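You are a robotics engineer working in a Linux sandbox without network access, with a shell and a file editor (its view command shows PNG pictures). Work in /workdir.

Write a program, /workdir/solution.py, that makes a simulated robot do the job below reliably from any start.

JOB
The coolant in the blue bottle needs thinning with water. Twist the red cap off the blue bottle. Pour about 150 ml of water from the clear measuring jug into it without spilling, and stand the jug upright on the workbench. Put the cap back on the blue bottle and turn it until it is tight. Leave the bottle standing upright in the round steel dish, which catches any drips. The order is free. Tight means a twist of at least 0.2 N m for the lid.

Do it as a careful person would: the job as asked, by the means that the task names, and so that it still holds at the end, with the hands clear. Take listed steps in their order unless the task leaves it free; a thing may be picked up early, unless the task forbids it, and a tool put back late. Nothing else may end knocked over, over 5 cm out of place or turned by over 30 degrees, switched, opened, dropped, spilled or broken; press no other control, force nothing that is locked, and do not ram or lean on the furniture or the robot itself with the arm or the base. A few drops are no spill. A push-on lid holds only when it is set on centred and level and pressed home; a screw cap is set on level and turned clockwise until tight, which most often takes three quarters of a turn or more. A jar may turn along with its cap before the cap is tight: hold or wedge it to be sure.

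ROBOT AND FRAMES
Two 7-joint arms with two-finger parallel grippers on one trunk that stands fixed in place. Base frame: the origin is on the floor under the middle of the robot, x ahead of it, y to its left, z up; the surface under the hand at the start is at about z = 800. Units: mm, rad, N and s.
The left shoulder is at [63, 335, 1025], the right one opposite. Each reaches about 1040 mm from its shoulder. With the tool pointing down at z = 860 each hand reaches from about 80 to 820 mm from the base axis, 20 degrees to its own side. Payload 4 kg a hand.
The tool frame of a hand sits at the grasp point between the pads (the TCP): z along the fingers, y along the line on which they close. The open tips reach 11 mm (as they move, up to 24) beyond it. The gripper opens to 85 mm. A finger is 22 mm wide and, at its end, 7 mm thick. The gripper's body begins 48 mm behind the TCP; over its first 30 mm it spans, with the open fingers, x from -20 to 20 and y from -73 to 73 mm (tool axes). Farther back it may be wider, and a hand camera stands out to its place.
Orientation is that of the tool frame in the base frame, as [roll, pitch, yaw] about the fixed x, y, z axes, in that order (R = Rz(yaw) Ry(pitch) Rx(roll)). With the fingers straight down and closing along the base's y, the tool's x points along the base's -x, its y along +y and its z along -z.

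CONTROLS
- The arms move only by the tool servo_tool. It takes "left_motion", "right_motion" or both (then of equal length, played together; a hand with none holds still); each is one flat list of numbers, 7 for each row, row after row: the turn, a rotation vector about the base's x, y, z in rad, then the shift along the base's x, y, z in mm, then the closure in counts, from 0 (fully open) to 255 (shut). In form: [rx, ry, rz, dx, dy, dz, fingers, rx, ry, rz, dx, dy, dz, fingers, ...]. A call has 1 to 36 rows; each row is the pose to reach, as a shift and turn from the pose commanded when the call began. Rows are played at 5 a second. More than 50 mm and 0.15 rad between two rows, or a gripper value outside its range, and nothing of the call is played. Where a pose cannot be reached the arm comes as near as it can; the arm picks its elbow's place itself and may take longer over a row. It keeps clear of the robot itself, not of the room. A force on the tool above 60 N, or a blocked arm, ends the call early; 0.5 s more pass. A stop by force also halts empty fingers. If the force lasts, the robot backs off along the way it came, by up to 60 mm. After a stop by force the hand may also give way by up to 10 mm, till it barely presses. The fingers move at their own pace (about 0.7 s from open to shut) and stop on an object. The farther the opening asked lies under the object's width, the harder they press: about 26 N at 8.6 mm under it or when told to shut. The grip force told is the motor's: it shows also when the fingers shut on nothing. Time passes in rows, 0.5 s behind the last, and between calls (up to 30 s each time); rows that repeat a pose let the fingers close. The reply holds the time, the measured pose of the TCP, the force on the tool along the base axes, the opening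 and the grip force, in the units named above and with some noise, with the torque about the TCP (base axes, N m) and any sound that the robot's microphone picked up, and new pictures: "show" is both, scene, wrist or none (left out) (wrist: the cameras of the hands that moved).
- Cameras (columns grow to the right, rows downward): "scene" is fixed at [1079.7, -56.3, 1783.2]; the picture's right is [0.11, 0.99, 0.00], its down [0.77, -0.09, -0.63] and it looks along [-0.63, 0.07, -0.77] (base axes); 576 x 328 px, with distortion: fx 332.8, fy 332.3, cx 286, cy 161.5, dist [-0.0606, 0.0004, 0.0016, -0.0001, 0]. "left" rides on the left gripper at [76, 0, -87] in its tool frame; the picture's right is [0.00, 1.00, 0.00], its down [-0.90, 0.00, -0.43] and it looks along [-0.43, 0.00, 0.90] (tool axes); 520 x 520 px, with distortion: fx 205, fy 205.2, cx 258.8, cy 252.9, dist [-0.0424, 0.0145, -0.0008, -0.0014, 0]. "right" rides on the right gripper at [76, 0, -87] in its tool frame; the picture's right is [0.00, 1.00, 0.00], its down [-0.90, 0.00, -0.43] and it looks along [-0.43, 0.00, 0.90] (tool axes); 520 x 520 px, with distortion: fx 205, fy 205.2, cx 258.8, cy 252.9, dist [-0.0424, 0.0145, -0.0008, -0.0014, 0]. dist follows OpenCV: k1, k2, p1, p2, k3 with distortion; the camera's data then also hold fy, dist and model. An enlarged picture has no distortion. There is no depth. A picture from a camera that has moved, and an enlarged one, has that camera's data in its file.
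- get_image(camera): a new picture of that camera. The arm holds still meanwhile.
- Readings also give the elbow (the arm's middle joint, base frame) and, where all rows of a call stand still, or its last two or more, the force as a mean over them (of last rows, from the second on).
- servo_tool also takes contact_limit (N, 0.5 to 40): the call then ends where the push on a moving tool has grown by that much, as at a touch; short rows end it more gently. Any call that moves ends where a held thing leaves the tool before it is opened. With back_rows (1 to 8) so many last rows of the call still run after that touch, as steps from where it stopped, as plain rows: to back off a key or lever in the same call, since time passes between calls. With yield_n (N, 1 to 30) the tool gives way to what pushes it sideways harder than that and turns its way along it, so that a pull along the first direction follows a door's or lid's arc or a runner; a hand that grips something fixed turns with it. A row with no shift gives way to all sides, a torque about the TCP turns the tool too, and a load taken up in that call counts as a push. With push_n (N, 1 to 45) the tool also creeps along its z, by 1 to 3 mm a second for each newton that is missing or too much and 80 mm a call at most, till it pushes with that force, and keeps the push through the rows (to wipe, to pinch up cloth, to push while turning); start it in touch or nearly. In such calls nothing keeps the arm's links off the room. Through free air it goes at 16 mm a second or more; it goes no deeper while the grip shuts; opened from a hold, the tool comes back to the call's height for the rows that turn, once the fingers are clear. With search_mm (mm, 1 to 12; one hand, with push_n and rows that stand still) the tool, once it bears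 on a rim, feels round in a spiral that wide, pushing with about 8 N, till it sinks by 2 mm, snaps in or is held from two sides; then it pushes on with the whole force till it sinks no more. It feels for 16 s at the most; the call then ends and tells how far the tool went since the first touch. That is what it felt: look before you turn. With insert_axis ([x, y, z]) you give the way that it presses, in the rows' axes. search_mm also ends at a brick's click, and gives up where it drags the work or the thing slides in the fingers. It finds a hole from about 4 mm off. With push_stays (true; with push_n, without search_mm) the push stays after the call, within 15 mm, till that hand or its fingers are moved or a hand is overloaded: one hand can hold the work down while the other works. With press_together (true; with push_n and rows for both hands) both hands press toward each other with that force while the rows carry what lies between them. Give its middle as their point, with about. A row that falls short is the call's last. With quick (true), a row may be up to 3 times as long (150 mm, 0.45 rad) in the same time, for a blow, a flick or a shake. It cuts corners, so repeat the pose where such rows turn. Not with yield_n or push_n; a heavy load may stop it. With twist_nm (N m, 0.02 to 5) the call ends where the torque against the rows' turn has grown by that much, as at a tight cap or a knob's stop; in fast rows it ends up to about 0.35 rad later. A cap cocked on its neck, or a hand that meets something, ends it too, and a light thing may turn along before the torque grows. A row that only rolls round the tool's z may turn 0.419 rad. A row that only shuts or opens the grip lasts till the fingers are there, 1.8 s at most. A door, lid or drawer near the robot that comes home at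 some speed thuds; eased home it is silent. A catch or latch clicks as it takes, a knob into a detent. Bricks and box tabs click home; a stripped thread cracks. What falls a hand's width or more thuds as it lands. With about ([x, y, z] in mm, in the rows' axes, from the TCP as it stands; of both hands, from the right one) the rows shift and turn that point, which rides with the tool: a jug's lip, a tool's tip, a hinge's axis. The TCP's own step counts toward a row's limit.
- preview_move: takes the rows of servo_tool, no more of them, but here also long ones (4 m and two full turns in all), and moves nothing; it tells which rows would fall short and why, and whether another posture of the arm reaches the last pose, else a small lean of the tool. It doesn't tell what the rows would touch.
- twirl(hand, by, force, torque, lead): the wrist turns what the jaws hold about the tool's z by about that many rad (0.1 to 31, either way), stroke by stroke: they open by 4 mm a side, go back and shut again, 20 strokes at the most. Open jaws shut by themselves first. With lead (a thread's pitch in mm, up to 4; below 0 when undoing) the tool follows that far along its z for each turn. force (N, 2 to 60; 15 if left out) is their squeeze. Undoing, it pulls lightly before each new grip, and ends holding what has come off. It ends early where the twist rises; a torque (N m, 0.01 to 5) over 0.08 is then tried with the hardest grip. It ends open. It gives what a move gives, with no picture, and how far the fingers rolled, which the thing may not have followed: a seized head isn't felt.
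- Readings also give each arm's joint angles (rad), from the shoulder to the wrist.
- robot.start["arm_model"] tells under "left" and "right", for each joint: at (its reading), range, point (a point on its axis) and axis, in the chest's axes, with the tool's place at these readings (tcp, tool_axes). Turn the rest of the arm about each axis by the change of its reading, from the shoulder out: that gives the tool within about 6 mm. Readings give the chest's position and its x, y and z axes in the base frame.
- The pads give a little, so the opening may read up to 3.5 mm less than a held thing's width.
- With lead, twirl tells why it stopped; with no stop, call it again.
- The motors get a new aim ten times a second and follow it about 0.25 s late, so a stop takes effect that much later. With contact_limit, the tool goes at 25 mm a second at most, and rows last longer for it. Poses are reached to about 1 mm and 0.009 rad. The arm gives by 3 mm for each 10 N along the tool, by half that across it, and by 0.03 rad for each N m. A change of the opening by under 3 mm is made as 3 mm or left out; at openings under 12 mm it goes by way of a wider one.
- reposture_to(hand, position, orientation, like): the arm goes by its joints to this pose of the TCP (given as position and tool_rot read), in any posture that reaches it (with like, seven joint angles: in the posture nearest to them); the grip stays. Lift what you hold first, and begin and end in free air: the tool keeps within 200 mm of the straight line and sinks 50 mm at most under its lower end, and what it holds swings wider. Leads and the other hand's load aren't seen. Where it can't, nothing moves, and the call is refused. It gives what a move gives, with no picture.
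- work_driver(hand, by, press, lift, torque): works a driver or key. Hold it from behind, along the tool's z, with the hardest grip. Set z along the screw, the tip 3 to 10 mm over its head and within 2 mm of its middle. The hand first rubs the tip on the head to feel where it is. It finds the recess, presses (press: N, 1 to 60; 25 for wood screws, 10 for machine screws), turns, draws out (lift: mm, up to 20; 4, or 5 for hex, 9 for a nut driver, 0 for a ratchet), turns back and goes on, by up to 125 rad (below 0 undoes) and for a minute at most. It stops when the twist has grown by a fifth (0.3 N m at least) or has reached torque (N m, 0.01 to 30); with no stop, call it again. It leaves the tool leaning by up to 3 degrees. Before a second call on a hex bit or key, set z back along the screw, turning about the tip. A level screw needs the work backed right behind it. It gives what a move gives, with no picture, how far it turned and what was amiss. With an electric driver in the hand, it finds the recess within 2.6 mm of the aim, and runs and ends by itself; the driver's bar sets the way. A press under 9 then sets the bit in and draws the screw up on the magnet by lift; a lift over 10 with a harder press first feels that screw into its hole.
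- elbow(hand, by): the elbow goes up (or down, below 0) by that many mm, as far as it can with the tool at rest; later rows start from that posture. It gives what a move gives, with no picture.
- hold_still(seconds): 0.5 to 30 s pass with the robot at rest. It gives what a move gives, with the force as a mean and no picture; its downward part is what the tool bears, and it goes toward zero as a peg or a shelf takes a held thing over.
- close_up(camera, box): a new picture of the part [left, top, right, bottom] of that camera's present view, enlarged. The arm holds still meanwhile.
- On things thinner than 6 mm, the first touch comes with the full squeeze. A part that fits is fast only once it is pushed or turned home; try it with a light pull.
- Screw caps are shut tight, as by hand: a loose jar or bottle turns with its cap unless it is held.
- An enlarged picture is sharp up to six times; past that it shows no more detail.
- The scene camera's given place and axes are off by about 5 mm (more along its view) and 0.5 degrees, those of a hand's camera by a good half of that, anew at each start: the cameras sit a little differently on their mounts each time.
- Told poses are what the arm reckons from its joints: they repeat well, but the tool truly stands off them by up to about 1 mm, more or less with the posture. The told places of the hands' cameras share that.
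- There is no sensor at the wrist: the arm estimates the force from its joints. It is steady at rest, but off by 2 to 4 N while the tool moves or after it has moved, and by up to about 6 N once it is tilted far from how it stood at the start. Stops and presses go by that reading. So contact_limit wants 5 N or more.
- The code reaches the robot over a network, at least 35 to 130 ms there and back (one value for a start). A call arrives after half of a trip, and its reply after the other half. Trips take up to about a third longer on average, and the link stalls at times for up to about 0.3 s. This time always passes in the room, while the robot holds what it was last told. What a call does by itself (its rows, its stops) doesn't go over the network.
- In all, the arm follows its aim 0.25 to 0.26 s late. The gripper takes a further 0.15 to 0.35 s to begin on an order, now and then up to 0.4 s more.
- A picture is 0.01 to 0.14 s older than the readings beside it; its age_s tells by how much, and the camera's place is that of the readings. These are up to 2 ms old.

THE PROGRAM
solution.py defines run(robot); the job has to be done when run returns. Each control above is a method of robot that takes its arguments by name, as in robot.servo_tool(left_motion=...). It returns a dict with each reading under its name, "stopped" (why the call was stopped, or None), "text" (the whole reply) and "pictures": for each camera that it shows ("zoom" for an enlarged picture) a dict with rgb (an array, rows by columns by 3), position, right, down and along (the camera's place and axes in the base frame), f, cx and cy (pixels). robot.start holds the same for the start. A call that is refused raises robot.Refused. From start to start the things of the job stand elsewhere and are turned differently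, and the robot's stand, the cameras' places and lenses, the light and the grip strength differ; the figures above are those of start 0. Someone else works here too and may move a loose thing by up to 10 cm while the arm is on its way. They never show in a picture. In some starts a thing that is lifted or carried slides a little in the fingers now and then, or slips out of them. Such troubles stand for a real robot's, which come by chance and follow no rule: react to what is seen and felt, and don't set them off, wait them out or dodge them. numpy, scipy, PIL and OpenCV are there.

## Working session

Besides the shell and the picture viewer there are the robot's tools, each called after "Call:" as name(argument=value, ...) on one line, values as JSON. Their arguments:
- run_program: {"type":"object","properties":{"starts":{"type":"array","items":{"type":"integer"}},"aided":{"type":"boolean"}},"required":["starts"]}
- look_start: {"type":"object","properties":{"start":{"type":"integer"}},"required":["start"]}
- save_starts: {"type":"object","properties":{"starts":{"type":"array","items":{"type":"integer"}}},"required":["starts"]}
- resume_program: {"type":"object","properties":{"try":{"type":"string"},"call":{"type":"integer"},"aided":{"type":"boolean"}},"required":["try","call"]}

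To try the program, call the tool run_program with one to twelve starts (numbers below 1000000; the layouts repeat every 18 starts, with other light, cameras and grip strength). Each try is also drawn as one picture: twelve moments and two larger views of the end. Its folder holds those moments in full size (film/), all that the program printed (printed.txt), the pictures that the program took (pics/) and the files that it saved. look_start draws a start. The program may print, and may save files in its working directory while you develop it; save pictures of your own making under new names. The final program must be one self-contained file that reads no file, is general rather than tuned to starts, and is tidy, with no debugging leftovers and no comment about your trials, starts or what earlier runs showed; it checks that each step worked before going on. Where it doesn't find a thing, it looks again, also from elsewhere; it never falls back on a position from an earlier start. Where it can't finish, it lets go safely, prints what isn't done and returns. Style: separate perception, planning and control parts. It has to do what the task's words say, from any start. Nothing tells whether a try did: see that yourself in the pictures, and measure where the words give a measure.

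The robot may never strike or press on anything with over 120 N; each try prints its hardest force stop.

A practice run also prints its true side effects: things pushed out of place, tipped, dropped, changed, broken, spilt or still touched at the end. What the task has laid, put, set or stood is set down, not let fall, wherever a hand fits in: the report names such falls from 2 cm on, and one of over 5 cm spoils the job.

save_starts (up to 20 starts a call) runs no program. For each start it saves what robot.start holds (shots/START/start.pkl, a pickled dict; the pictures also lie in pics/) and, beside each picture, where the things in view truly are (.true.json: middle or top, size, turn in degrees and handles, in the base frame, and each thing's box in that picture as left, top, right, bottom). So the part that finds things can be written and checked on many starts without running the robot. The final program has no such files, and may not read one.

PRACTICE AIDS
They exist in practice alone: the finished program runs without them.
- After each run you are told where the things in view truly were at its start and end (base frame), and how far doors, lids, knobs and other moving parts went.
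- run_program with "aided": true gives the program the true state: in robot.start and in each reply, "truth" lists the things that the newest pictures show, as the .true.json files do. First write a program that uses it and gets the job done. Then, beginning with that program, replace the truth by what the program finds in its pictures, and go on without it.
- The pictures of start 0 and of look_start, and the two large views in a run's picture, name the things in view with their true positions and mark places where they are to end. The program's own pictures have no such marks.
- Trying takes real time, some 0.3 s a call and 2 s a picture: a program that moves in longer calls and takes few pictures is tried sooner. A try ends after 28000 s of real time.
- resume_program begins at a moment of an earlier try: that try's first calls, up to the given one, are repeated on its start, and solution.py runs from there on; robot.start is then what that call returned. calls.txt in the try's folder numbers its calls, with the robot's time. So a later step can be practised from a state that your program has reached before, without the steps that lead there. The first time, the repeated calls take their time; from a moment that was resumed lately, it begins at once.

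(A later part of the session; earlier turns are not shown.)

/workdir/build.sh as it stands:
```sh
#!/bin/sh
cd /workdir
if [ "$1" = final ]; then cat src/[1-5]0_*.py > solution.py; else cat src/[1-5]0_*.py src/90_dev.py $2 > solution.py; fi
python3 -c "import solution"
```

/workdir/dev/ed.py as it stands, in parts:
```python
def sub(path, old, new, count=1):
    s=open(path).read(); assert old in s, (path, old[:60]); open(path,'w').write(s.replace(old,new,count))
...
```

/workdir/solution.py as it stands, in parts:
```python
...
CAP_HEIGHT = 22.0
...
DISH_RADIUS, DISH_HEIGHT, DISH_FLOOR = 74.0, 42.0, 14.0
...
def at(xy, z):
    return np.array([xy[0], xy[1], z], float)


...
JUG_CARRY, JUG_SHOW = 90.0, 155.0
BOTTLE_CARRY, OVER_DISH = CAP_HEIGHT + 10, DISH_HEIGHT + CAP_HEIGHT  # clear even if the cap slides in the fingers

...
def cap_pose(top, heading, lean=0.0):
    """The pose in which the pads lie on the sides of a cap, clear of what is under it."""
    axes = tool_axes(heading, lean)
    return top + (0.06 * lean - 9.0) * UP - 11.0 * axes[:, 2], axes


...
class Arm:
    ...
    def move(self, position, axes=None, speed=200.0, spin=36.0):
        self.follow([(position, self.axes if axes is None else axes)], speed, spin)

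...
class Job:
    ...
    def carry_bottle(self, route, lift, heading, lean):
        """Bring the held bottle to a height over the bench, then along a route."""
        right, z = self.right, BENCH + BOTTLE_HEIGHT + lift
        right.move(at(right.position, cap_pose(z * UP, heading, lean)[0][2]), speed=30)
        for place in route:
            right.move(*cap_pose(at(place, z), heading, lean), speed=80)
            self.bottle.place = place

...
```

View /workdir/runs/033_start147/film.png

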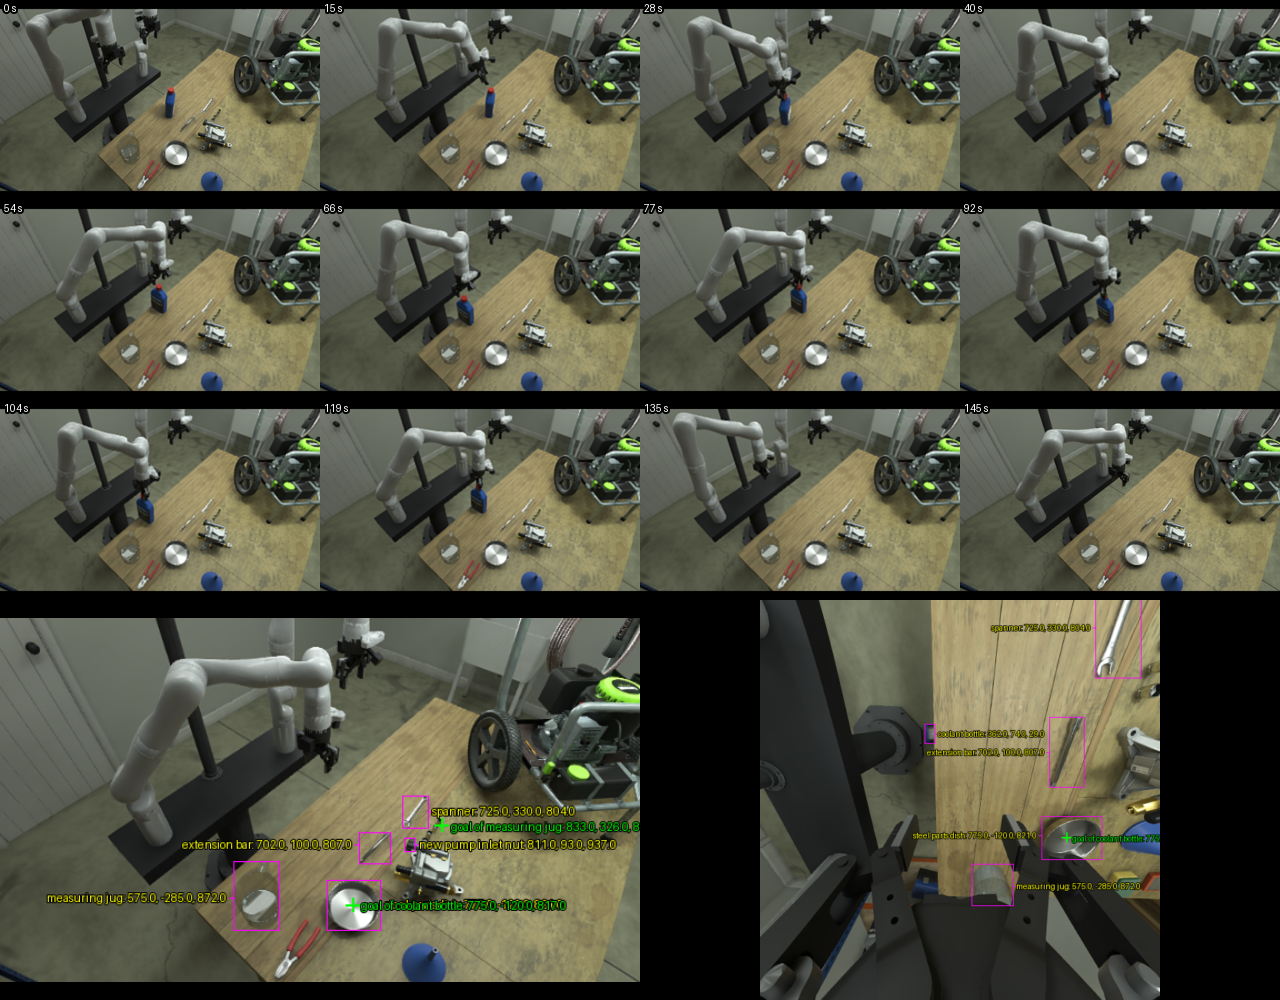

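```bash
cd /workdir && python3 - <<'EOF'
import glob,re,collections
tab=collections.defaultdict(list)
for f in sorted(glob.glob('runs/033_*/log.txt')):
    for l in open(f):
        m=re.match(r'RES (\d+) (\d+) (\w+).* clear (\S+) tilts (\[.*?\]) (\d+) off \[(.*?)\]',l)
        if m:
            H,v=int(m[1]),int(m[2]); tab[H,v].append((m[3],H-float(m[4]),m[5],m[6],m[7],f[9:17]))
for k in sorted(tab):
    r=tab[k]; print(k,len(r),'slides',collections.Counter(round(x[1]) for x in r if x[0]=='held'))
    for x in r:
        if x[0]!='held' or x[1]>6: print('    ',x)
EOF
```

```text
(12, 30) 59 slides Counter({0: 32, -1: 17, 1: 7, -2: 1, 11: 1, 9: 1})
     ('held', 11.0, '[1]', '0', ' 0. 33.', 'start133')
     ('held', 9.0, '[11]', '0', ' 7. 43.', 'start141')
(18, 30) 48 slides Counter({0: 19, -1: 17, 1: 5, -2: 1, 16: 1})
     ('OUT', 17.0, '[1, 0, 0]', '0', '-0.  9.', 'start123')
     ('OUT', 17.0, '[1, 0, 0]', '0', '-1. 14.', 'start127')
     ('OUT', 18.0, '[0, 0, 0]', '0', ' 1. 14.', 'start129')
     ('OUT', 17.0, '[1, 0, 0]', '0', ' -4. -19.', 'start133')
     ('held', 16.0, '[2]', '0', '-39.  20.', 'start136')
     ('OUT', 17.0, '[1, 0, 0]', '0', ' 0. 10.', 'start148')
(18, 80) 41 slides Counter({-1: 17, 0: 12, 1: 4, -2: 2, 15: 1, 16: 1, 900: 1})
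     ('held', 15.0, '[4]', '0', '-37.   9.', 'start129')
     ('OUT', 17.0, '[1, 0, 0]', '0', '-2. 11.', 'start129')
     ('OUT', 17.0, '[1, 0, 0]', '0', '2. 0.', 'start133')
     ('OUT', 16.0, '[7, 0, 0]', '0', ' -2. -42.', 'start136')
     ('held', 16.0, '[4]', '1', '-205.   32.', 'start147')
     ('held', 900.0, '[90]', '90', '-108.   -5.', 'start147')
(24, 30) 53 slides Counter({0: 24, -1: 19, 1: 3, -2: 2})
     ('OUT', 24.0, '[0, 0, 0]', '0', ' 12. -26.', 'start127')
     ('OUT', 23.0, '[1, 0, 0]', '0', ' 27. -18.', 'start130')
     ('OUT', 24.0, '[0, 0, 0]', '0', '-2.  1.', 'start136')
     ('OUT', 24.0, '[0, 0, 0]', '0', '0. 1.', 'start136')
     ('OUT', 24.0, '[0, 0, 0]', '0', '  0. -16.', 'start141')
(24, 80) 47 slides Counter({0: 31, -1: 9, 1: 3, -2: 1})
     ('OUT', 24.0, '[0, 0, 0]', '0', ' 6. 39.', 'start129')
     ('OUT', 21.0, '[7, 7, 7]', '0', '-1.  1.', 'start133')
     ('OUT', 24.0, '[0, 0, 0]', '0', ' 2. -2.', 'start136')
```

```bash
cd /workdir && cat dev/brief.sh; for d in runs/02[3-8]_* runs/03[01]_*; do grep -H -E "left the|no longer|slipped|SLIDE|thud" $d/log.txt 2>/dev/null | sed 's/runs\///; s/\/log.txt//' | cut -c1-250; done | head -80
```

```text
#!/bin/bash
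# usage: brief.sh NNN
for d in /workdir/runs/$1_start*; do echo "== $(basename $d) $(grep -E '\] gauge' $d/log.txt | awk '{print $4}' | tr '\n' ' ')"; grep -E "SLIDE|MOVED|False|LOW|left the|Trace|Error|fell short|above 60|blocked" $d/log.txt | grep -v "coolant bottle.*twirl<uncap" | cut -c1-170; done
023_start108:  SLIDE [55 t123] coolant bottle [-0.7  0.6  7.8] 0 39.1 twirl<uncap
023_start108:  SLIDE [85 t202] measuring jug [1.1 0.9 9.8] 51 48.7 pour<add<pour_water
023_start108:  SLIDE [127 t293] lid [ 0.3 -0.5 -4. ] 0 39.1 feel<seat_cap<recap
023_start109:  SLIDE [55 t122] coolant bottle [1.3 0.3 8.6] 0 39.2 twirl<uncap
023_start110:  SLIDE [55 t123] coolant bottle [2.2 2.1 7.4] 0 38.9 twirl<uncap
023_start110:  SLIDE [81 t190] measuring jug [ 0.3 -0.6  5.9] 1 49.2 turn<present<add
023_start110:  SLIDE [107 t261] measuring jug [1.4 1.9 3.1] 1 48.8 move<carry<put_back
023_start111:  SLIDE [57 t130] coolant bottle [-1.1  0.6  8.5] 0 39.2 twirl<uncap
023_start111:  SLIDE [80 t186] measuring jug [-2.4  2.  35.3] 5 47.6 move<carry<present
023_start111:  SLIDE [82 t196] measuring jug [0.1 1.3 3.5] 5 47.2 turn<present<add
023_start111:  SLIDE [98 t241] measuring jug [-0.5 -0.   3.9] 3 45.2 turn<put_back<add
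023_start111:  SLIDE [113 t274] measuring jug [-2.1  1.5 30.9] 5 48.0 move<carry<present
023_start111:  [116 t288] servo_tool turn<present<add | stopped in row 24 (right hand): the held thing left the tool; the commanded pose is now the measured one  R [651.5, -273.7, 998.6] 3.6
023_start111:  SLIDE [157 t380] measuring jug [2.  1.1 8.2] 2 48.8 move<lower<put_back
023_start112:  SLIDE [55 t124] coolant bottle [ 0.6 -1.6  8.3] 0 39.2 twirl<uncap
023_start113:  [20 t40] servo_tool move<carry_bottle<bring_bottle | stopped in row 6 (right hand): the held thing left the tool; the commanded pose is now the measured one  R [492.5, -170.4, 1055.3] 0.0
023_start113:  [33 t58] servo_tool move<carry_bottle<bring_bottle | stopped in row 1 (right hand): the held thing left the tool; the commanded pose is now the measured one  R [486.1, -91.3, 1052.7] 0.0
023_start113:  [45 t75] servo_tool move<carry_bottle<bring_bottle | stopped in row 4 (right hand): the held thing left the tool; the commanded pose is now the measured one  R [482.9, -39.2, 1051.2] 0.0
023_start113:  SLIDE [92 t181] coolant bottle [-1.4 -1.4  8.2] 0 38.9 twirl<uncap
023_start113:  SLIDE [95 t189] lid [ 0.1 -0.4 -5.6] 0 38.9 sweep<travel<park_cap
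023_start113:  SLIDE [120 t249] measuring jug [0.4 0.3 4. ] 52 49.1 pour<add<pour_water
023_start113:  SLIDE [140 t303] measuring jug [-1.   0.3  3.8] 0 48.3 move<carry<put_back
023_start114:  SLIDE [55 t127] coolant bottle [-0.4 -0.6  9.2] 0 39.3 twirl<uncap
023_start114:  SLIDE [82 t193] measuring jug [0.4 0.4 3.9] 1 49.2 wait<gauge<add
023_start114:  SLIDE [123 t288] lid [ 0.3 -0.4 -4.2] 0 39.3 move<travel<seat_cap
023_start115:  SLIDE [57 t130] coolant bottle [ 2.  -1.8  8.9] 0 38.8 twirl<uncap
023_start115:  SLIDE [61 t143] lid [ 1.3  0.5 -3.4] 1 38.8 sweep<travel<park_cap
023_start115:  [80 t179] servo_tool move<carry<present | stopped in row 9 (right hand): the held thing left the tool; the commanded pose is now the measured one  R [356.3, -336.7, 962.2] 4.0
023_start115:  SLIDE [94 t213] measuring jug [ 0.6 -0.3  5.1] 1 48.8 turn<present<add
023_start115:  SLIDE [104 t243] measuring jug [ 1.4  0.7 10.4] 2 47.7 pour<add<pour_water
023_start115:  SLIDE [131 t312] measuring jug [-0.2  0.3  5.6] 2 48.8 turn<present<add
023_start115:  SLIDE [181 t428] lid [-1.3  1.  -3.2] 0 38.8 feel<seat_cap<recap
023_start116:  SLIDE [55 t122] coolant bottle [1.3 1.  8.7] 0 39.2 twirl<uncap
023_start116:  SLIDE [78 t174] measuring jug [0.5 0.9 8.8] 2 48.8 move<carry<present
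023_start117:  SLIDE [57 t129] coolant bottle [ 0.5 -0.5 10.2] 0 39.1 twirl<uncap
023_start118:  SLIDE [55 t122] coolant bottle [0.4 0.4 8.4] 0 39.1 twirl<uncap
023_start119:  SLIDE [55 t122] coolant bottle [ 2.2 -2.2  7.6] 0 39.6 twirl<uncap
023_start119:  SLIDE [56 t124] lid [ 1.9 -3.  -0.1] 0 39.6 feel<uncap
023_start119:  SLIDE [92 t215] measuring jug [0.2 0.1 5.6] 2 48.8 pour<add<pour_water
025_start120:  [26 t39] servo_tool move<carry_bottle<bring_bottle | stopped in row 1 (right hand): the held thing left the tool; the commanded pose is now the measured one  R [436.4, -11.2, 1054.1] 0.0
025_start120:  SLIDE [100 t175] coolant bottle [2.  0.7 9. ] 0 39.2 twirl<uncap
025_start120:  SLIDE [165 t338] measuring jug [1.1 0.4 6. ] 2 48.8 pour<_d<<lambda>
025_start120:  SLIDE [173 t356] measuring jug [1.3 0.5 3.2] 2 48.0 turn<put_back<stand_jug
025_start120:  SLIDE [215 t479] coolant bottle [0.1 0.2 8.3] 0 39.2 twirl<uncap<recap
025_start120:  SLIDE [241 t552] coolant bottle [  2.4   0.2 -15.7] 0 39.2 feel_round<seat_cap<recap
025_start120:  [320 t692] servo_tool move<carry_bottle<carry_to_dish | stopped in row 9 (right hand): the held thing left the tool; the commanded pose is now the measured one  R [558.7, -90.1, 1060.9] 0.0
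025_start121:  SLIDE [87 t172] coolant bottle [-2.3 -0.2  9.4] 0 39.2 twirl<uncap
025_start121:  SLIDE [203 t482] coolant bottle [-1.2 -0.9 10. ] 0 39.2 twirl<uncap<recap
025_start122:  SLIDE [87 t161] coolant bottle [ 0.1 -0.   8. ] 0 38.8 twirl<uncap
025_start124:  SLIDE [87 t168] coolant bottle [ 0.5 -1.  10. ] 0 39.3 twirl<uncap
025_start124:  SLIDE [124 t251] measuring jug [0.4 0.4 4.9] 53 48.9 pour<_d<<lambda>
025_start124:  SLIDE [141 t294] measuring jug [1.7 0.4 6.8] 2 48.1 move<carry<put_back
025_start124:  SLIDE [168 t339] lid [ 0.2  0.  -3.6] 1 39.3 move<seat_cap<recap
025_start124:  SLIDE [184 t423] coolant bottle [ 1.4 -0.6 10.1] 0 39.3 twirl<uncap<recap
025_start125:  SLIDE [87 t165] coolant bottle [-0.   2.   8.2] 0 39.1 twirl<uncap
030_start126:  SLIDE [56 t126] coolant bottle [0.5 2.  6.9] 0 39.1 twirl<uncap
030_start126:  SLIDE [79 t180] measuring jug [ 2.9 -0.1  6.1] 2 48.5 turn<present<add
030_start126:  SLIDE [108 t261] measuring jug [0.8 0.4 3.9] 1 47.7 move<carry<put_back
030_start127:  [21 t34] servo_tool move<carry_bottle<bring_bottle | stopped in row 1 (right hand): the held thing left the tool; the commanded pose is now the measured one  R [524.4, 35.7, 1053.6] 0.0
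030_start127:  SLIDE [32 t48] coolant bottle [-2.  -0.7 15.6] 0 39.0 move<carry_bottle<bring_bottle
030_start127:  SLIDE [32 t48] lid [-0.6 -0.5 15.6] 0 39.0 move<carry_bottle<bring_bottle
030_start127:  SLIDE [69 t136] coolant bottle [-0.8  1.8  8.6] 0 39.0 twirl<uncap
030_start127:  SLIDE [94 t199] measuring jug [0.3 0.2 7. ] 2 48.6 turn<present<add
030_start129:  [23 t50] servo_tool move<carry_bottle<bring_bottle | stopped in row 5 (right hand): the held thing left the tool; the commanded pose is now the measured one  R [524.1, 34.7, 1055.5] 0.0
030_start129:  SLIDE [70 t153] coolant bottle [-1.   3.2  8.4] 0 39.4 twirl<uncap
030_start129:  SLIDE [94 t214] measuring jug [1.4 0.  7.4] 2 48.4 turn<present<add
030_start129:  SLIDE [123 t304] measuring jug [0.5 1.3 3.6] 1 48.4 move<lower<put_back
030_start129:  SLIDE [146 t350] coolant bottle [ -0.   -1.9 -15.6] 0 39.4 feel_round<seat_cap<recap
030_start130:  SLIDE [55 t123] coolant bottle [1.9 1.6 7.8] 0 39.2 twirl<uncap
030_start130:  SLIDE [78 t177] measuring jug [-0.2  2.1 25.5] 3 48.4 move<carry<present
030_start130:  SLIDE [125 t312] measuring jug [ 0.9  0.5 13. ] 4 48.4 pour<add<pour_water
030_start130:  SLIDE [152 t366] lid [-0.5 -0.5 -3.8] 0 39.2 move<travel<seat_cap
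030_start130:  SLIDE [158 t378] coolant bottle [  0.2  -1.  -15.6] 0 39.2 feel_round<seat_cap<recap
030_start132:  SLIDE [57 t130] coolant bottle [-2.3 -0.9  9. ] 0 39.2 twirl<uncap
030_start132:  SLIDE [81 t189] measuring jug [0.6 0.9 8.4] 2 49.0 move<carry<present
030_start132:  SLIDE [106 t249] measuring jug [ 1.3  1.  10.3] 2 49.0 move<carry<present
030_start132:  SLIDE [129 t312] measuring jug [-1.1  1.7  5. ] 2 48.2 move<carry<gauge
030_start132:  SLIDE [158 t374] measuring jug [-0.   0.8  6.3] 1 49.0 move<carry<present
030_start132:  SLIDE [186 t432] lid [-0.1 -0.4 -3.6] 0 39.2 sweep<travel<seat_cap
030_start132:  SLIDE [190 t437] coolant bottle [  1.3   0.5 -18.7] 0 39.2 feel<seat_cap<recap
```

```bash
cd /workdir && for d in runs/02[3-9]_* runs/03[01]_*; do grep -H -E "left the" $d/log.txt 2>/dev/null | sed 's/runs\///; s/\/log.txt//; s/stopped in //; s/(right hand): the held thing left the tool; the commanded pose is now the measured one//; s/servo_tool//' | cut -c1-200; done; ls -d runs/02[3-9]_* runs/03[01]_* | wc -l
```

```text
023_start111:  [116 t288]  turn<present<add | row 24   R [651.5, -273.7, 998.6] 3.6
023_start113:  [20 t40]  move<carry_bottle<bring_bottle | row 6   R [492.5, -170.4, 1055.3] 0.0
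023_start113:  [33 t58]  move<carry_bottle<bring_bottle | row 1   R [486.1, -91.3, 1052.7] 0.0
023_start113:  [45 t75]  move<carry_bottle<bring_bottle | row 4   R [482.9, -39.2, 1051.2] 0.0
023_start115:  [80 t179]  move<carry<present | row 9   R [356.3, -336.7, 962.2] 4.0
025_start120:  [26 t39]  move<carry_bottle<bring_bottle | row 1   R [436.4, -11.2, 1054.1] 0.0
025_start120:  [320 t692]  move<carry_bottle<carry_to_dish | row 9   R [558.7, -90.1, 1060.9] 0.0
029_start123:  [295 t660]  move<carry_bottle<carry_to_dish | row 5   R [507.1, -46.4, 1060.2] 0.0
030_start127:  [21 t34]  move<carry_bottle<bring_bottle | row 1   R [524.4, 35.7, 1053.6] 0.0
030_start129:  [23 t50]  move<carry_bottle<bring_bottle | row 5   R [524.1, 34.7, 1055.5] 0.0
030_start133:  [154 t372]  move<carry_bottle<carry_to_dish | row 5   R [519.6, -10.4, 1073.7] 0.0
030_start136:  [156 t367]  move<carry_bottle<carry_to_dish | row 5   R [556.8, -71.2, 1066.5] 0.0
031_start136:  [23 t45]  move<carry_bottle<bring_bottle | row 5  ['heard: thud'] R [478.5, 17.0, 1061.1] 1.6
52
```

```bash
cd /workdir/dev && cat ed.py && python3 - <<'EOF'
from ed import *
sub(N, "BOTTLE_CARRY, OVER_DISH = CAP_HEIGHT + 10, DISH_HEIGHT + CAP_HEIGHT  # clear even if the cap slides in the fingers",
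       "BOTTLE_CARRY = CAP_HEIGHT + 2  # low, yet the foot does not drag while the fingers still have the cap\nOVER_DISH = DISH_HEIGHT + 14")
sub(J, """        \"\"\"Bring the held bottle to a height over the bench, then along a route.\"\"\"""", """        \"\"\"Bring the held bottle slowly to a height over the bench, then along a route.\"\"\"""")
sub(J, "right.move(*cap_pose(at(place, z), heading, lean), speed=80)", "right.move(*cap_pose(at(place, z), heading, lean), speed=30)")
EOF
cd /workdir && ./build.sh dev && grep -n "BOTTLE_CARRY\|OVER_DISH" solution.py
```

```text
def sub(path, old, new, count=1):
    s=open(path).read(); assert old in s, (path, old[:60]); open(path,'w').write(s.replace(old,new,count))
def cut(path, start, end, new=''):
    s=open(path).read(); i=s.index(start); j=s.index(end,i) if end else len(s); open(path,'w').write(s[:i]+new+s[j:])
H,P,N,C,J,D=['/workdir/src/'+n for n in ('10_head.py','20_perception.py','30_planning.py','40_control.py','50_job.py','90_dev.py')]
636:BOTTLE_CARRY = CAP_HEIGHT + 2  # low, yet the foot does not drag while the fingers still have the cap
637:OVER_DISH = DISH_HEIGHT + 14
1445:                    self.carry_bottle(choose_route(bottle.place, spot, bench, lookout.jug), BOTTLE_CARRY, heading, lean)
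1446:                    right.sweep(*cap_pose(bottle.top + BOTTLE_CARRY * UP, heading + turn, lean), spin=30)
1602:        self.carry_bottle(route, BOTTLE_CARRY if route else OVER_DISH, heading, lean)
1606:            self.carry_bottle([dish], OVER_DISH, heading, lean)
1609:        self.carry_bottle(route[::-1] + [start], OVER_DISH, heading, lean)
```

Call:
run_program(starts=[152,153,154,155,156,157,158,159,160,161,162,163], aided=true)

```text
start 152: the program ran to its end; ended at 452 s after 197 calls; force stops 0; side effects: none; picture: runs/034_start152/film.png
truly, at the start (base frame, mm): coolant bottle middle [480.0, -99.0, 911.0], turned -137.0 degrees; measuring jug middle [503.0, -381.0, 872.0], turned 2.0 degrees; workbench top [833.0, 276.0, 800.0], turned -90.0 degrees; steel parts dish middle [709.0, -171.0, 821.0], turned 0.0 degrees; lid middle [480.0, -99.0, 1015.0], turned -137.0 degrees
truly, at the end (base frame, mm): coolant bottle middle [708.0, -171.0, 925.0], turned -96.0 degrees; measuring jug middle [499.0, -381.0, 872.0], turned -4.0 degrees; workbench top [833.0, 276.0, 800.0], turned -90.0 degrees; steel parts dish middle [709.0, -171.0, 821.0], turned 0.0 degrees; lid middle [708.0, -171.0, 1029.0], turned 142.0 degrees; new pump inlet nut middle [811.0, 43.0, 937.0], turned to -0.0 degrees (shut 0.0, open 360.0); new pump soap barb middle [903.0, -35.0, 880.0], slid to 0.0 (shut 0.0, open 0.0); pliers middle [722.0, -362.0, 808.0], turned -82.0 degrees; spanner middle [725.0, 280.0, 804.0], turned -86.0 degrees; extension bar middle [702.0, 50.0, 807.0], turned 2.0 degrees; new pump middle [900.0, 50.0, 876.0], turned 110.0 degrees; socket middle [815.0, 208.0, 813.0], turned -75.0 degrees; socket middle [819.0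, 172.0, 813.0], turned -55.0 degrees; socket middle [819.0, 244.0, 813.0], turned -95.0 degrees; socket middle [815.0, 280.0, 813.0], turned -115.0 degrees; funnel middle [1020.0, -180.0, 862.0], turned -60.0 degrees
truly, parts that move: new pump inlet nut turns from 0 (shut) to 360 (open) degrees: -0 at the start, -0 to -0 on the way, -0 at the end; new pump soap barb slides from 0 (shut) to 0 (open) mm: 0 at the start, 0 to 0 on the way, 0 at the end
Poured about 160 ml.
The job is done.

start 153: the program ran to its end; ended at 377 s after 158 calls; force stops 0; side effects: none; picture: runs/034_start153/film.png
truly, at the start (base frame, mm): coolant bottle middle [429.0, -159.0, 911.0], turned -118.0 degrees; measuring jug middle [390.0, -370.0, 872.0], turned -25.0 degrees; workbench top [733.0, 226.0, 800.0], turned -90.0 degrees; steel parts dish middle [675.0, -220.0, 821.0], turned -90.0 degrees; lid middle [429.0, -159.0, 1015.0], turned -118.0 degrees
truly, at the end (base frame, mm): coolant bottle middle [675.0, -222.0, 925.0], turned -95.0 degrees; measuring jug middle [391.0, -370.0, 872.0], turned -25.0 degrees; workbench top [733.0, 226.0, 800.0], turned -90.0 degrees; steel parts dish middle [675.0, -220.0, 821.0], turned -90.0 degrees; lid middle [675.0, -222.0, 1029.0], turned 137.0 degrees; new pump inlet nut middle [711.0, -7.0, 937.0], turned to -0.0 degrees (shut 0.0, open 360.0); spanner middle [625.0, 230.0, 804.0], turned -86.0 degrees; new pump soap barb middle [803.0, -85.0, 880.0], slid to 0.0 (shut 0.0, open 0.0); extension bar middle [602.0, 0.0, 807.0], turned 2.0 degrees; socket middle [715.0, 158.0, 813.0], turned -75.0 degrees; socket middle [719.0, 194.0, 813.0], turned -95.0 degrees; socket middle [715.0,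 230.0, 813.0], turned -115.0 degrees; pliers middle [622.0, -412.0, 808.0], turned -82.0 degrees; socket middle [719.0, 122.0, 813.0], turned -55.0 degrees; new pump middle [800.0, 0.0, 876.0], turned 110.0 degrees; funnel middle [920.0, -230.0, 862.0], turned -60.0 degrees
truly, parts that move: new pump inlet nut turns from 0 (shut) to 360 (open) degrees: -0 at the start, -0 to -0 on the way, -0 at the end; right washer wheel turns from 0 (shut) to 360 (open) degrees: 0 at the start, 0 to 0 on the way, 0 at the end; new pump soap barb slides from 0 (shut) to 0 (open) mm: 0 at the start, 0 to 0 on the way, 0 at the end
Poured about 167 ml.
The job is done.

start 154: the program ran to its end; ended at 388 s after 175 calls; force stops 0; side effects: none; picture: runs/034_start154/film.png
truly, at the start (base frame, mm): coolant bottle middle [383.0, -97.0, 911.0], turned -72.0 degrees; measuring jug middle [447.0, -437.0, 872.0], turned -16.0 degrees; workbench top [732.0, 227.0, 800.0], turned -90.0 degrees; steel parts dish middle [675.0, -220.0, 821.0], turned -90.0 degrees; lid middle [383.0, -97.0, 1015.0], turned -73.0 degrees
truly, at the end (base frame, mm): coolant bottle middle [673.0, -221.0, 925.0], turned -95.0 degrees; measuring jug middle [447.0, -434.0, 872.0], turned -4.0 degrees; workbench top [732.0, 227.0, 800.0], turned -90.0 degrees; steel parts dish middle [675.0, -220.0, 821.0], turned -90.0 degrees; lid middle [673.0, -221.0, 1029.0], turned 126.0 degrees; new pump inlet nut middle [711.0, -7.0, 937.0], turned to -0.0 degrees (shut 0.0, open 360.0); spanner middle [625.0, 230.0, 804.0], turned -86.0 degrees; new pump soap barb middle [803.0, -84.0, 880.0], slid to 0.0 (shut 0.0, open 0.0); extension bar middle [602.0, 0.0, 807.0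], turned 2.0 degrees; socket middle [715.0, 158.0, 813.0], turned -75.0 degrees; socket middle [719.0, 194.0, 813.0], turned -95.0 degrees; socket middle [715.0, 230.0, 813.0], turned -115.0 degrees; pliers middle [623.0, -412.0, 808.0], turned -82.0 degrees; socket middle [719.0, 122.0, 813.0], turned -55.0 degrees; new pump middle [800.0, 0.0, 876.0], turned 110.0 degrees; funnel middle [920.0, -230.0, 862.0], turned -60.0 degrees
truly, parts that move: new pump inlet nut turns from 0 (shut) to 360 (open) degrees: -0 at the start, -0 to -0 on the way, -0 at the end; right washer wheel turns from 0 (shut) to 360 (open) degrees: 0 at the start, 0 to 0 on the way, 0 at the end; new pump soap barb slides from 0 (shut) to 0 (open) mm: 0 at the start, 0 to 0 on the way, 0 at the end
Poured about 144 ml.
The job is done.

start 155: the program ran to its end; ended at 372 s after 156 calls; force stops 0; side effects: none; picture: runs/034_start155/film.png
truly, at the start (base frame, mm): coolant bottle middle [412.0, 47.0, 911.0], turned 35.0 degrees; measuring jug middle [440.0, -214.0, 872.0], turned -84.0 degrees; workbench top [733.0, 226.0, 800.0], turned -90.0 degrees; steel parts dish middle [675.0, -220.0, 821.0], turned -90.0 degrees; lid middle [412.0, 47.0, 1015.0], turned 35.0 degrees
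truly, at the end (base frame, mm): coolant bottle middle [674.0, -219.0, 925.0], turned 86.0 degrees; measuring jug middle [442.0, -214.0, 872.0], turned -82.0 degrees; workbench top [733.0, 226.0, 800.0], turned -90.0 degrees; steel parts dish middle [675.0, -220.0, 821.0], turned -90.0 degrees; lid middle [674.0, -219.0, 1030.0], turned -50.0 degrees; new pump inlet nut middle [711.0, -7.0, 937.0], turned to -0.0 degrees (shut 0.0, open 360.0); new pump soap barb middle [803.0, -85.0, 880.0], slid to 0.0 (shut 0.0, open 0.0); spanner middle [625.0, 230.0, 804.0], turned -86.0 degrees; pliers middle [622.0, -412.0, 808.0], turned -82.0 degrees; new pump middle [800.0, 0.0, 876.0], turned 110.0 degrees; socket middle [715.0, 230.0, 813.0], turned -115.0 degrees; socket middle [719.0, 194.0, 813.0], turned -95.0 degrees; socket middle [715.0, 158.0, 813.0], turned -75.0 degrees; socket middle [719.0, 122.0, 813.0], turned -55.0 degrees; extension bar middle [602.0, 0.0, 807.0], turned 2.0 degrees; funnel middle [920.0, -230.0, 862.0], turned -60.0 degrees
truly, parts that move: new pump inlet nut turns from 0 (shut) to 360 (open) degrees: -0 at the start, -0 to -0 on the way, -0 at the end; right washer wheel turns from 0 (shut) to 360 (open) degrees: 0 at the start, 0 to 0 on the way, 0 at the end; new pump soap barb slides from 0 (shut) to 0 (open) mm: 0 at the start, 0 to 0 on the way, 0 at the end
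Poured about 153 ml.
The job is done.

start 156: the program ran to its end; ended at 374 s after 171 calls; force stops 0; side effects: none; picture: runs/034_start156/film.png
truly, at the start (base frame, mm): coolant bottle middle [433.0, -13.0, 911.0], turned 70.0 degrees; measuring jug middle [479.0, -304.0, 872.0], turned -119.0 degrees; workbench top [783.0, 276.0, 800.0], turned -90.0 degrees; steel parts dish middle [725.0, -170.0, 821.0], turned -90.0 degrees; lid middle [433.0, -13.0, 1015.0], turned 70.0 degrees
truly, at the end (base frame, mm): coolant bottle middle [725.0, -171.0, 925.0], turned 84.0 degrees; measuring jug middle [478.0, -318.0, 872.0], turned -113.0 degrees; workbench top [783.0, 276.0, 800.0], turned -90.0 degrees; steel parts dish middle [725.0, -170.0, 821.0], turned -90.0 degrees; lid middle [725.0, -171.0, 1029.0], turned -97.0 degrees; new pump inlet nut middle [761.0, 43.0, 937.0], turned to -0.0 degrees (shut 0.0, open 360.0); new pump soap barb middle [853.0, -35.0, 880.0], slid to 0.0 (shut 0.0, open 0.0); extension bar middle [652.0, 50.0, 807.0], turned 2.0 degrees; spanner middle [675.0, 280.0, 804.0], turned -86.0 degrees; pliers middle [672.0, -362.0, 808.0], turned -82.0 degrees; new pump middle [850.0, 50.0, 876.0], turned 110.0 degrees; socket middle [765.0, 208.0, 813.0], turned -75.0 degrees; socket middle [769.0, 172.0, 813.0], turned -55.0 degrees; funnel middle [970.0, -180.0, 862.0], turned -60.0 degrees; socket middle [769.0, 244.0, 813.0], turned -95.0 degrees; socket middle [765.0, 280.0, 813.0], turned -115.0 degrees
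truly, parts that move: new pump inlet nut turns from 0 (shut) to 360 (open) degrees: -0 at the start, -0 to -0 on the way, -0 at the end; new pump soap barb slides from 0 (shut) to 0 (open) mm: 0 at the start, 0 to 0 on the way, 0 at the end
Poured about 142 ml.
The job is done.

start 157: the program ran to its end; ended at 385 s after 161 calls; force stops 0; side effects: none; picture: runs/034_start157/film.png
truly, at the start (base frame, mm): coolant bottle middle [579.0, 118.0, 911.0], turned 176.0 degrees; measuring jug middle [522.0, -243.0, 872.0], turned 27.0 degrees; workbench top [833.0, 276.0, 800.0], turned -90.0 degrees; steel parts dish middle [803.0, -174.0, 821.0], turned -172.0 degrees; lid middle [579.0, 118.0, 1015.0], turned 176.0 degrees
truly, at the end (base frame, mm): coolant bottle middle [804.0, -175.0, 925.0], turned -94.0 degrees; measuring jug middle [523.0, -244.0, 872.0], turned 27.0 degrees; workbench top [833.0, 276.0, 800.0], turned -90.0 degrees; steel parts dish middle [803.0, -174.0, 821.0], turned -172.0 degrees; lid middle [804.0, -175.0, 1029.0], turned 89.0 degrees; new pump inlet nut middle [811.0, 43.0, 937.0], turned to -0.0 degrees (shut 0.0, open 360.0); new pump soap barb middle [903.0, -35.0, 880.0], slid to 0.0 (shut 0.0, open 0.0); new pump middle [900.0, 50.0, 876.0], turned 110.0 degrees; pliers middle [722.0, -362.0, 808.0], turned -82.0 degrees; spanner middle [725.0, 280.0, 804.0], turned -86.0 degrees; funnel middle [1020.0, -180.0, 862.0], turned -60.0 degrees; extension bar middle [702.0, 50.0, 807.0], turned 2.0 degrees; socket middle [815.0, 208.0, 813.0], turned -75.0 degrees; socket middle [819.0, 172.0, 813.0], turned -55.0 degrees; socket middle [819.0, 244.0, 813.0], turned -95.0 degrees; lid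 middle [1185.0, -205.0, 1015.0], turned -80.0 degrees
truly, parts that move: new pump inlet nut turns from 0 (shut) to 360 (open) degrees: -0 at the start, -0 to -0 on the way, -0 at the end; new pump soap barb slides from 0 (shut) to 0 (open) mm: 0 at the start, 0 to 0 on the way, 0 at the end
Poured about 157 ml.
The job is done.

start 158: the program ran to its end; ended at 386 s after 164 calls; force stops 0; side effects: none; picture: runs/034_start158/film.png
truly, at the start (base frame, mm): coolant bottle middle [488.0, -78.0, 911.0], turned 155.0 degrees; measuring jug middle [485.0, -254.0, 872.0], turned 94.0 degrees; workbench top [732.0, 227.0, 800.0], turned -90.0 degrees; steel parts dish middle [728.0, -230.0, 821.0], turned -5.0 degrees; lid middle [488.0, -78.0, 1015.0], turned 155.0 degrees
truly, at the end (base frame, mm): coolant bottle middle [728.0, -230.0, 925.0], turned 85.0 degrees; measuring jug middle [484.0, -253.0, 872.0], turned 94.0 degrees; workbench top [732.0, 227.0, 800.0], turned -90.0 degrees; steel parts dish middle [728.0, -230.0, 821.0], turned -5.0 degrees; lid middle [728.0, -230.0, 1029.0], turned -136.0 degrees; new pump inlet nut middle [711.0, -7.0, 937.0], turned to -0.0 degrees (shut 0.0, open 360.0); new pump soap barb middle [803.0, -84.0, 880.0], slid to 0.0 (shut 0.0, open 0.0); spanner middle [625.0, 230.0, 804.0], turned -86.0 degrees; extension bar middle [602.0, 0.0, 807.0], turned 2.0 degrees; new pump middle [800.0, 0.0, 876.0], turned 110.0 degrees; socket middle [715.0, 158.0, 813.0], turned -75.0 degrees; socket middle [719.0, 194.0, 813.0], turned -95.0 degrees; socket middle [715.0, 230.0, 813.0], turned -115.0 degrees; funnel middle [920.0, -230.0, 862.0], turned -60.0 degrees; socket middle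 [719.0, 122.0, 813.0], turned -55.0 degrees; pliers middle [623.0, -412.0, 808.0], turned -82.0 degrees
truly, parts that move: new pump inlet nut turns from 0 (shut) to 360 (open) degrees: -0 at the start, -0 to -0 on the way, -0 at the end; new pump soap barb slides from 0 (shut) to 0 (open) mm: 0 at the start, 0 to 0 on the way, 0 at the end; right washer wheel turns from 0 (shut) to 360 (open) degrees: 0 at the start, 0 to 0 on the way, 0 at the end
Poured about 156 ml.
The job is done.

start 159: the program ran to its end; ended at 398 s after 169 calls; force stops 0; side effects: none; picture: runs/034_start159/film.png
truly, at the start (base frame, mm): coolant bottle middle [449.0, -168.0, 911.0], turned -37.0 degrees; measuring jug middle [472.0, -364.0, 872.0], turned 53.0 degrees; workbench top [732.0, 277.0, 800.0], turned -90.0 degrees; steel parts dish middle [701.0, -160.0, 821.0], turned 177.0 degrees; lid middle [449.0, -168.0, 1015.0], turned -38.0 degrees
truly, at the end (base frame, mm): coolant bottle middle [757.0, -235.0, 925.0], turned -95.0 degrees; measuring jug middle [473.0, -363.0, 872.0], turned 54.0 degrees; workbench top [732.0, 277.0, 800.0], turned -90.0 degrees; steel parts dish middle [757.0, -237.0, 821.0], turned -175.0 degrees; lid middle [757.0, -235.0, 1029.0], turned 130.0 degrees; new pump inlet nut middle [711.0, 43.0, 937.0], turned to -0.0 degrees (shut 0.0, open 360.0); new pump soap barb middle [803.0, -34.0, 880.0], slid to 0.0 (shut 0.0, open 0.0); spanner middle [625.0, 280.0, 804.0], turned -86.0 degrees; extension bar middle [602.0, 50.0, 807.0], turned 2.0 degrees; pliers middle [623.0, -362.0, 808.0], turned -82.0 degrees; funnel middle [920.0, -180.0, 862.0], turned -60.0 degrees; socket middle [715.0, 208.0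, 813.0], turned -75.0 degrees; socket middle [719.0, 172.0, 813.0], turned -55.0 degrees; socket middle [719.0, 244.0, 813.0], turned -95.0 degrees; socket middle [715.0, 280.0, 813.0], turned -115.0 degrees; new pump middle [800.0, 50.0, 876.0], turned 110.0 degrees
truly, parts that move: new pump inlet nut turns from 0 (shut) to 360 (open) degrees: -0 at the start, -0 to -0 on the way, -0 at the end; new pump soap barb slides from 0 (shut) to 0 (open) mm: 0 at the start, 0 to 0 on the way, 0 at the end
Poured about 156 ml.
The job is done.

start 160: the program ran to its end; ended at 378 s after 160 calls; force stops 0; side effects: none; picture: runs/034_start160/film.png
truly, at the start (base frame, mm): coolant bottle middle [501.0, -92.0, 911.0], turned 24.0 degrees; measuring jug middle [445.0, -378.0, 872.0], turned -99.0 degrees; workbench top [783.0, 226.0, 800.0], turned -90.0 degrees; steel parts dish middle [725.0, -220.0, 821.0], turned -90.0 degrees; lid middle [501.0, -92.0, 1015.0], turned 24.0 degrees
truly, at the end (base frame, mm): coolant bottle middle [723.0, -220.0, 925.0], turned 83.0 degrees; measuring jug middle [445.0, -380.0, 872.0], turned -99.0 degrees; workbench top [783.0, 226.0, 800.0], turned -90.0 degrees; steel parts dish middle [725.0, -220.0, 821.0], turned -90.0 degrees; lid middle [723.0, -220.0, 1029.0], turned -42.0 degrees; new pump inlet nut middle [761.0, -7.0, 937.0], turned to -0.0 degrees (shut 0.0, open 360.0); new pump soap barb middle [853.0, -85.0, 880.0], slid to 0.0 (shut 0.0, open 0.0); spanner middle [675.0, 230.0, 804.0], turned -86.0 degrees; pliers middle [672.0, -412.0, 808.0], turned -82.0 degrees; new pump middle [850.0, 0.0, 876.0], turned 110.0 degrees; extension bar middle [652.0, 0.0, 807.0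], turned 2.0 degrees; socket middle [765.0, 158.0, 813.0], turned -75.0 degrees; socket middle [765.0, 230.0, 813.0], turned -115.0 degrees; socket middle [769.0, 194.0, 813.0], turned -95.0 degrees; funnel middle [970.0, -230.0, 862.0], turned -60.0 degrees; socket middle [769.0, 122.0, 813.0], turned -55.0 degrees
truly, parts that move: new pump inlet nut turns from 0 (shut) to 360 (open) degrees: -0 at the start, -0 to -0 on the way, -0 at the end; new pump soap barb slides from 0 (shut) to 0 (open) mm: 0 at the start, 0 to 0 on the way, 0 at the end
Poured about 156 ml.
The job is done.

start 161: the program ran to its end; ended at 491 s after 219 calls; force stops 0; side effects: none; picture: runs/034_start161/film.png
truly, at the start (base frame, mm): coolant bottle middle [546.0, -150.0, 911.0], turned 138.0 degrees; measuring jug middle [484.0, -393.0, 872.0], turned -68.0 degrees; workbench top [783.0, 276.0, 800.0], turned -90.0 degrees; steel parts dish middle [763.0, -167.0, 821.0], turned -98.0 degrees; lid middle [546.0, -150.0, 1015.0], turned 138.0 degrees
truly, at the end (base frame, mm): coolant bottle middle [762.0, -167.0, 925.0], turned 84.0 degrees; measuring jug middle [487.0, -394.0, 872.0], turned -69.0 degrees; workbench top [783.0, 276.0, 800.0], turned -90.0 degrees; steel parts dish middle [763.0, -167.0, 821.0], turned -98.0 degrees; lid middle [762.0, -167.0, 1029.0], turned -48.0 degrees; new pump inlet nut middle [761.0, 43.0, 937.0], turned to -0.0 degrees (shut 0.0, open 360.0); new pump soap barb middle [853.0, -35.0, 880.0], slid to 0.0 (shut 0.0, open 0.0); spanner middle [675.0, 280.0, 804.0], turned -86.0 degrees; extension bar middle [652.0, 50.0, 807.0], turned 2.0 degrees; new pump middle [850.0, 50.0, 876.0], turned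 110.0 degrees; pliers middle [672.0, -362.0, 808.0], turned -82.0 degrees; funnel middle [970.0, -180.0, 862.0], turned -60.0 degrees; socket middle [765.0, 208.0, 813.0], turned -75.0 degrees; socket middle [769.0, 172.0, 813.0], turned -55.0 degrees; socket middle [769.0, 244.0, 813.0], turned -95.0 degrees; socket middle [765.0, 280.0, 813.0], turned -115.0 degrees
truly, parts that move: new pump inlet nut turns from 0 (shut) to 360 (open) degrees: -0 at the start, -0 to -0 on the way, -0 at the end; new pump soap barb slides from 0 (shut) to 0 (open) mm: 0 at the start, 0 to 0 on the way, 0 at the end
Poured about 162 ml.
The job is done.

start 162: the program ran to its end; ended at 373 s after 159 calls; force stops 0; side effects: none; picture: runs/034_start162/film.png
truly, at the start (base frame, mm): coolant bottle middle [523.0, -48.0, 911.0], turned -20.0 degrees; measuring jug middle [412.0, -254.0, 872.0], turned -142.0 degrees; workbench top [733.0, 326.0, 800.0], turned -90.0 degrees; steel parts dish middle [675.0, -120.0, 821.0], turned -90.0 degrees; lid middle [523.0, -48.0, 1015.0], turned -20.0 degrees
truly, at the end (base frame, mm): coolant bottle middle [674.0, -118.0, 925.0], turned -98.0 degrees; measuring jug middle [416.0, -252.0, 872.0], turned -141.0 degrees; workbench top [733.0, 326.0, 800.0], turned -90.0 degrees; steel parts dish middle [675.0, -120.0, 821.0], turned -90.0 degrees; lid middle [674.0, -118.0, 1029.0], turned 129.0 degrees; new pump inlet nut middle [711.0, 93.0, 937.0], turned to -0.0 degrees (shut 0.0, open 360.0); extension bar middle [602.0, 100.0, 807.0], turned 2.0 degrees; new pump soap barb middle [803.0, 15.0, 880.0], slid to 0.0 (shut 0.0, open 0.0); spanner middle [625.0, 330.0, 804.0], turned -86.0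 degrees; socket middle [719.0, 222.0, 813.0], turned -55.0 degrees; socket middle [715.0, 258.0, 813.0], turned -75.0 degrees; pliers middle [623.0, -312.0, 808.0], turned -82.0 degrees; new pump middle [800.0, 100.0, 876.0], turned 110.0 degrees; socket middle [719.0, 294.0, 813.0], turned -95.0 degrees; socket middle [715.0, 330.0, 813.0], turned -115.0 degrees; funnel middle [920.0, -130.0, 862.0], turned -60.0 degrees
truly, parts that move: new pump inlet nut turns from 0 (shut) to 360 (open) degrees: -0 at the start, -0 to -0 on the way, -0 at the end; new pump soap barb slides from 0 (shut) to 0 (open) mm: 0 at the start, 0 to 0 on the way, 0 at the end
Poured about 162 ml.
The job is done.

start 163: the program ran to its end; ended at 440 s after 213 calls; force stops 0; side effects: none; picture: runs/034_start163/film.png
truly, at the start (base frame, mm): coolant bottle middle [576.0, 27.0, 911.0], turned 130.0 degrees; measuring jug middle [542.0, -211.0, 872.0], turned 159.0 degrees; workbench top [833.0, 226.0, 800.0], turned -90.0 degrees; steel parts dish middle [775.0, -220.0, 821.0], turned -90.0 degrees; lid middle [576.0, 27.0, 1015.0], turned 130.0 degrees
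truly, at the end (base frame, mm): coolant bottle middle [775.0, -218.0, 925.0], turned 81.0 degrees; measuring jug middle [540.0, -211.0, 872.0], turned 161.0 degrees; workbench top [833.0, 226.0, 800.0], turned -90.0 degrees; steel parts dish middle [775.0, -220.0, 821.0], turned -90.0 degrees; lid middle [775.0, -218.0, 1029.0], turned -18.0 degrees; new pump inlet nut middle [811.0, -7.0, 937.0], turned to -0.0 degrees (shut 0.0, open 360.0); new pump soap barb middle [903.0, -85.0, 880.0], slid to 0.0 (shut 0.0, open 0.0); pliers middle [722.0, -412.0, 808.0], turned -82.0 degrees; spanner middle [725.0, 230.0, 804.0], turned -86.0 degrees; new pump middle [900.0, 0.0, 876.0], turned 110.0 degrees; extension bar middle [702.0, 0.0, 807.0], turned 2.0 degrees; funnel middle [1020.0, -230.0, 862.0], turned -60.0 degrees; socket middle [815.0, 230.0, 813.0], turned -115.0 degrees; socket middle [815.0, 158.0, 813.0], turned -75.0 degrees; socket middle [819.0, 194.0, 813.0], turned -95.0 degrees; socket middle [819.0, 122.0, 813.0], turned -55.0 degrees
truly, parts that move: new pump inlet nut turns from 0 (shut) to 360 (open) degrees: -0 at the start, -0 to -0 on the way, -0 at the end; new pump soap barb slides from 0 (shut) to 0 (open) mm: 0 at the start, 0 to 0 on the way, 0 at the end
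Poured about 151 ml.
The job is done.
```

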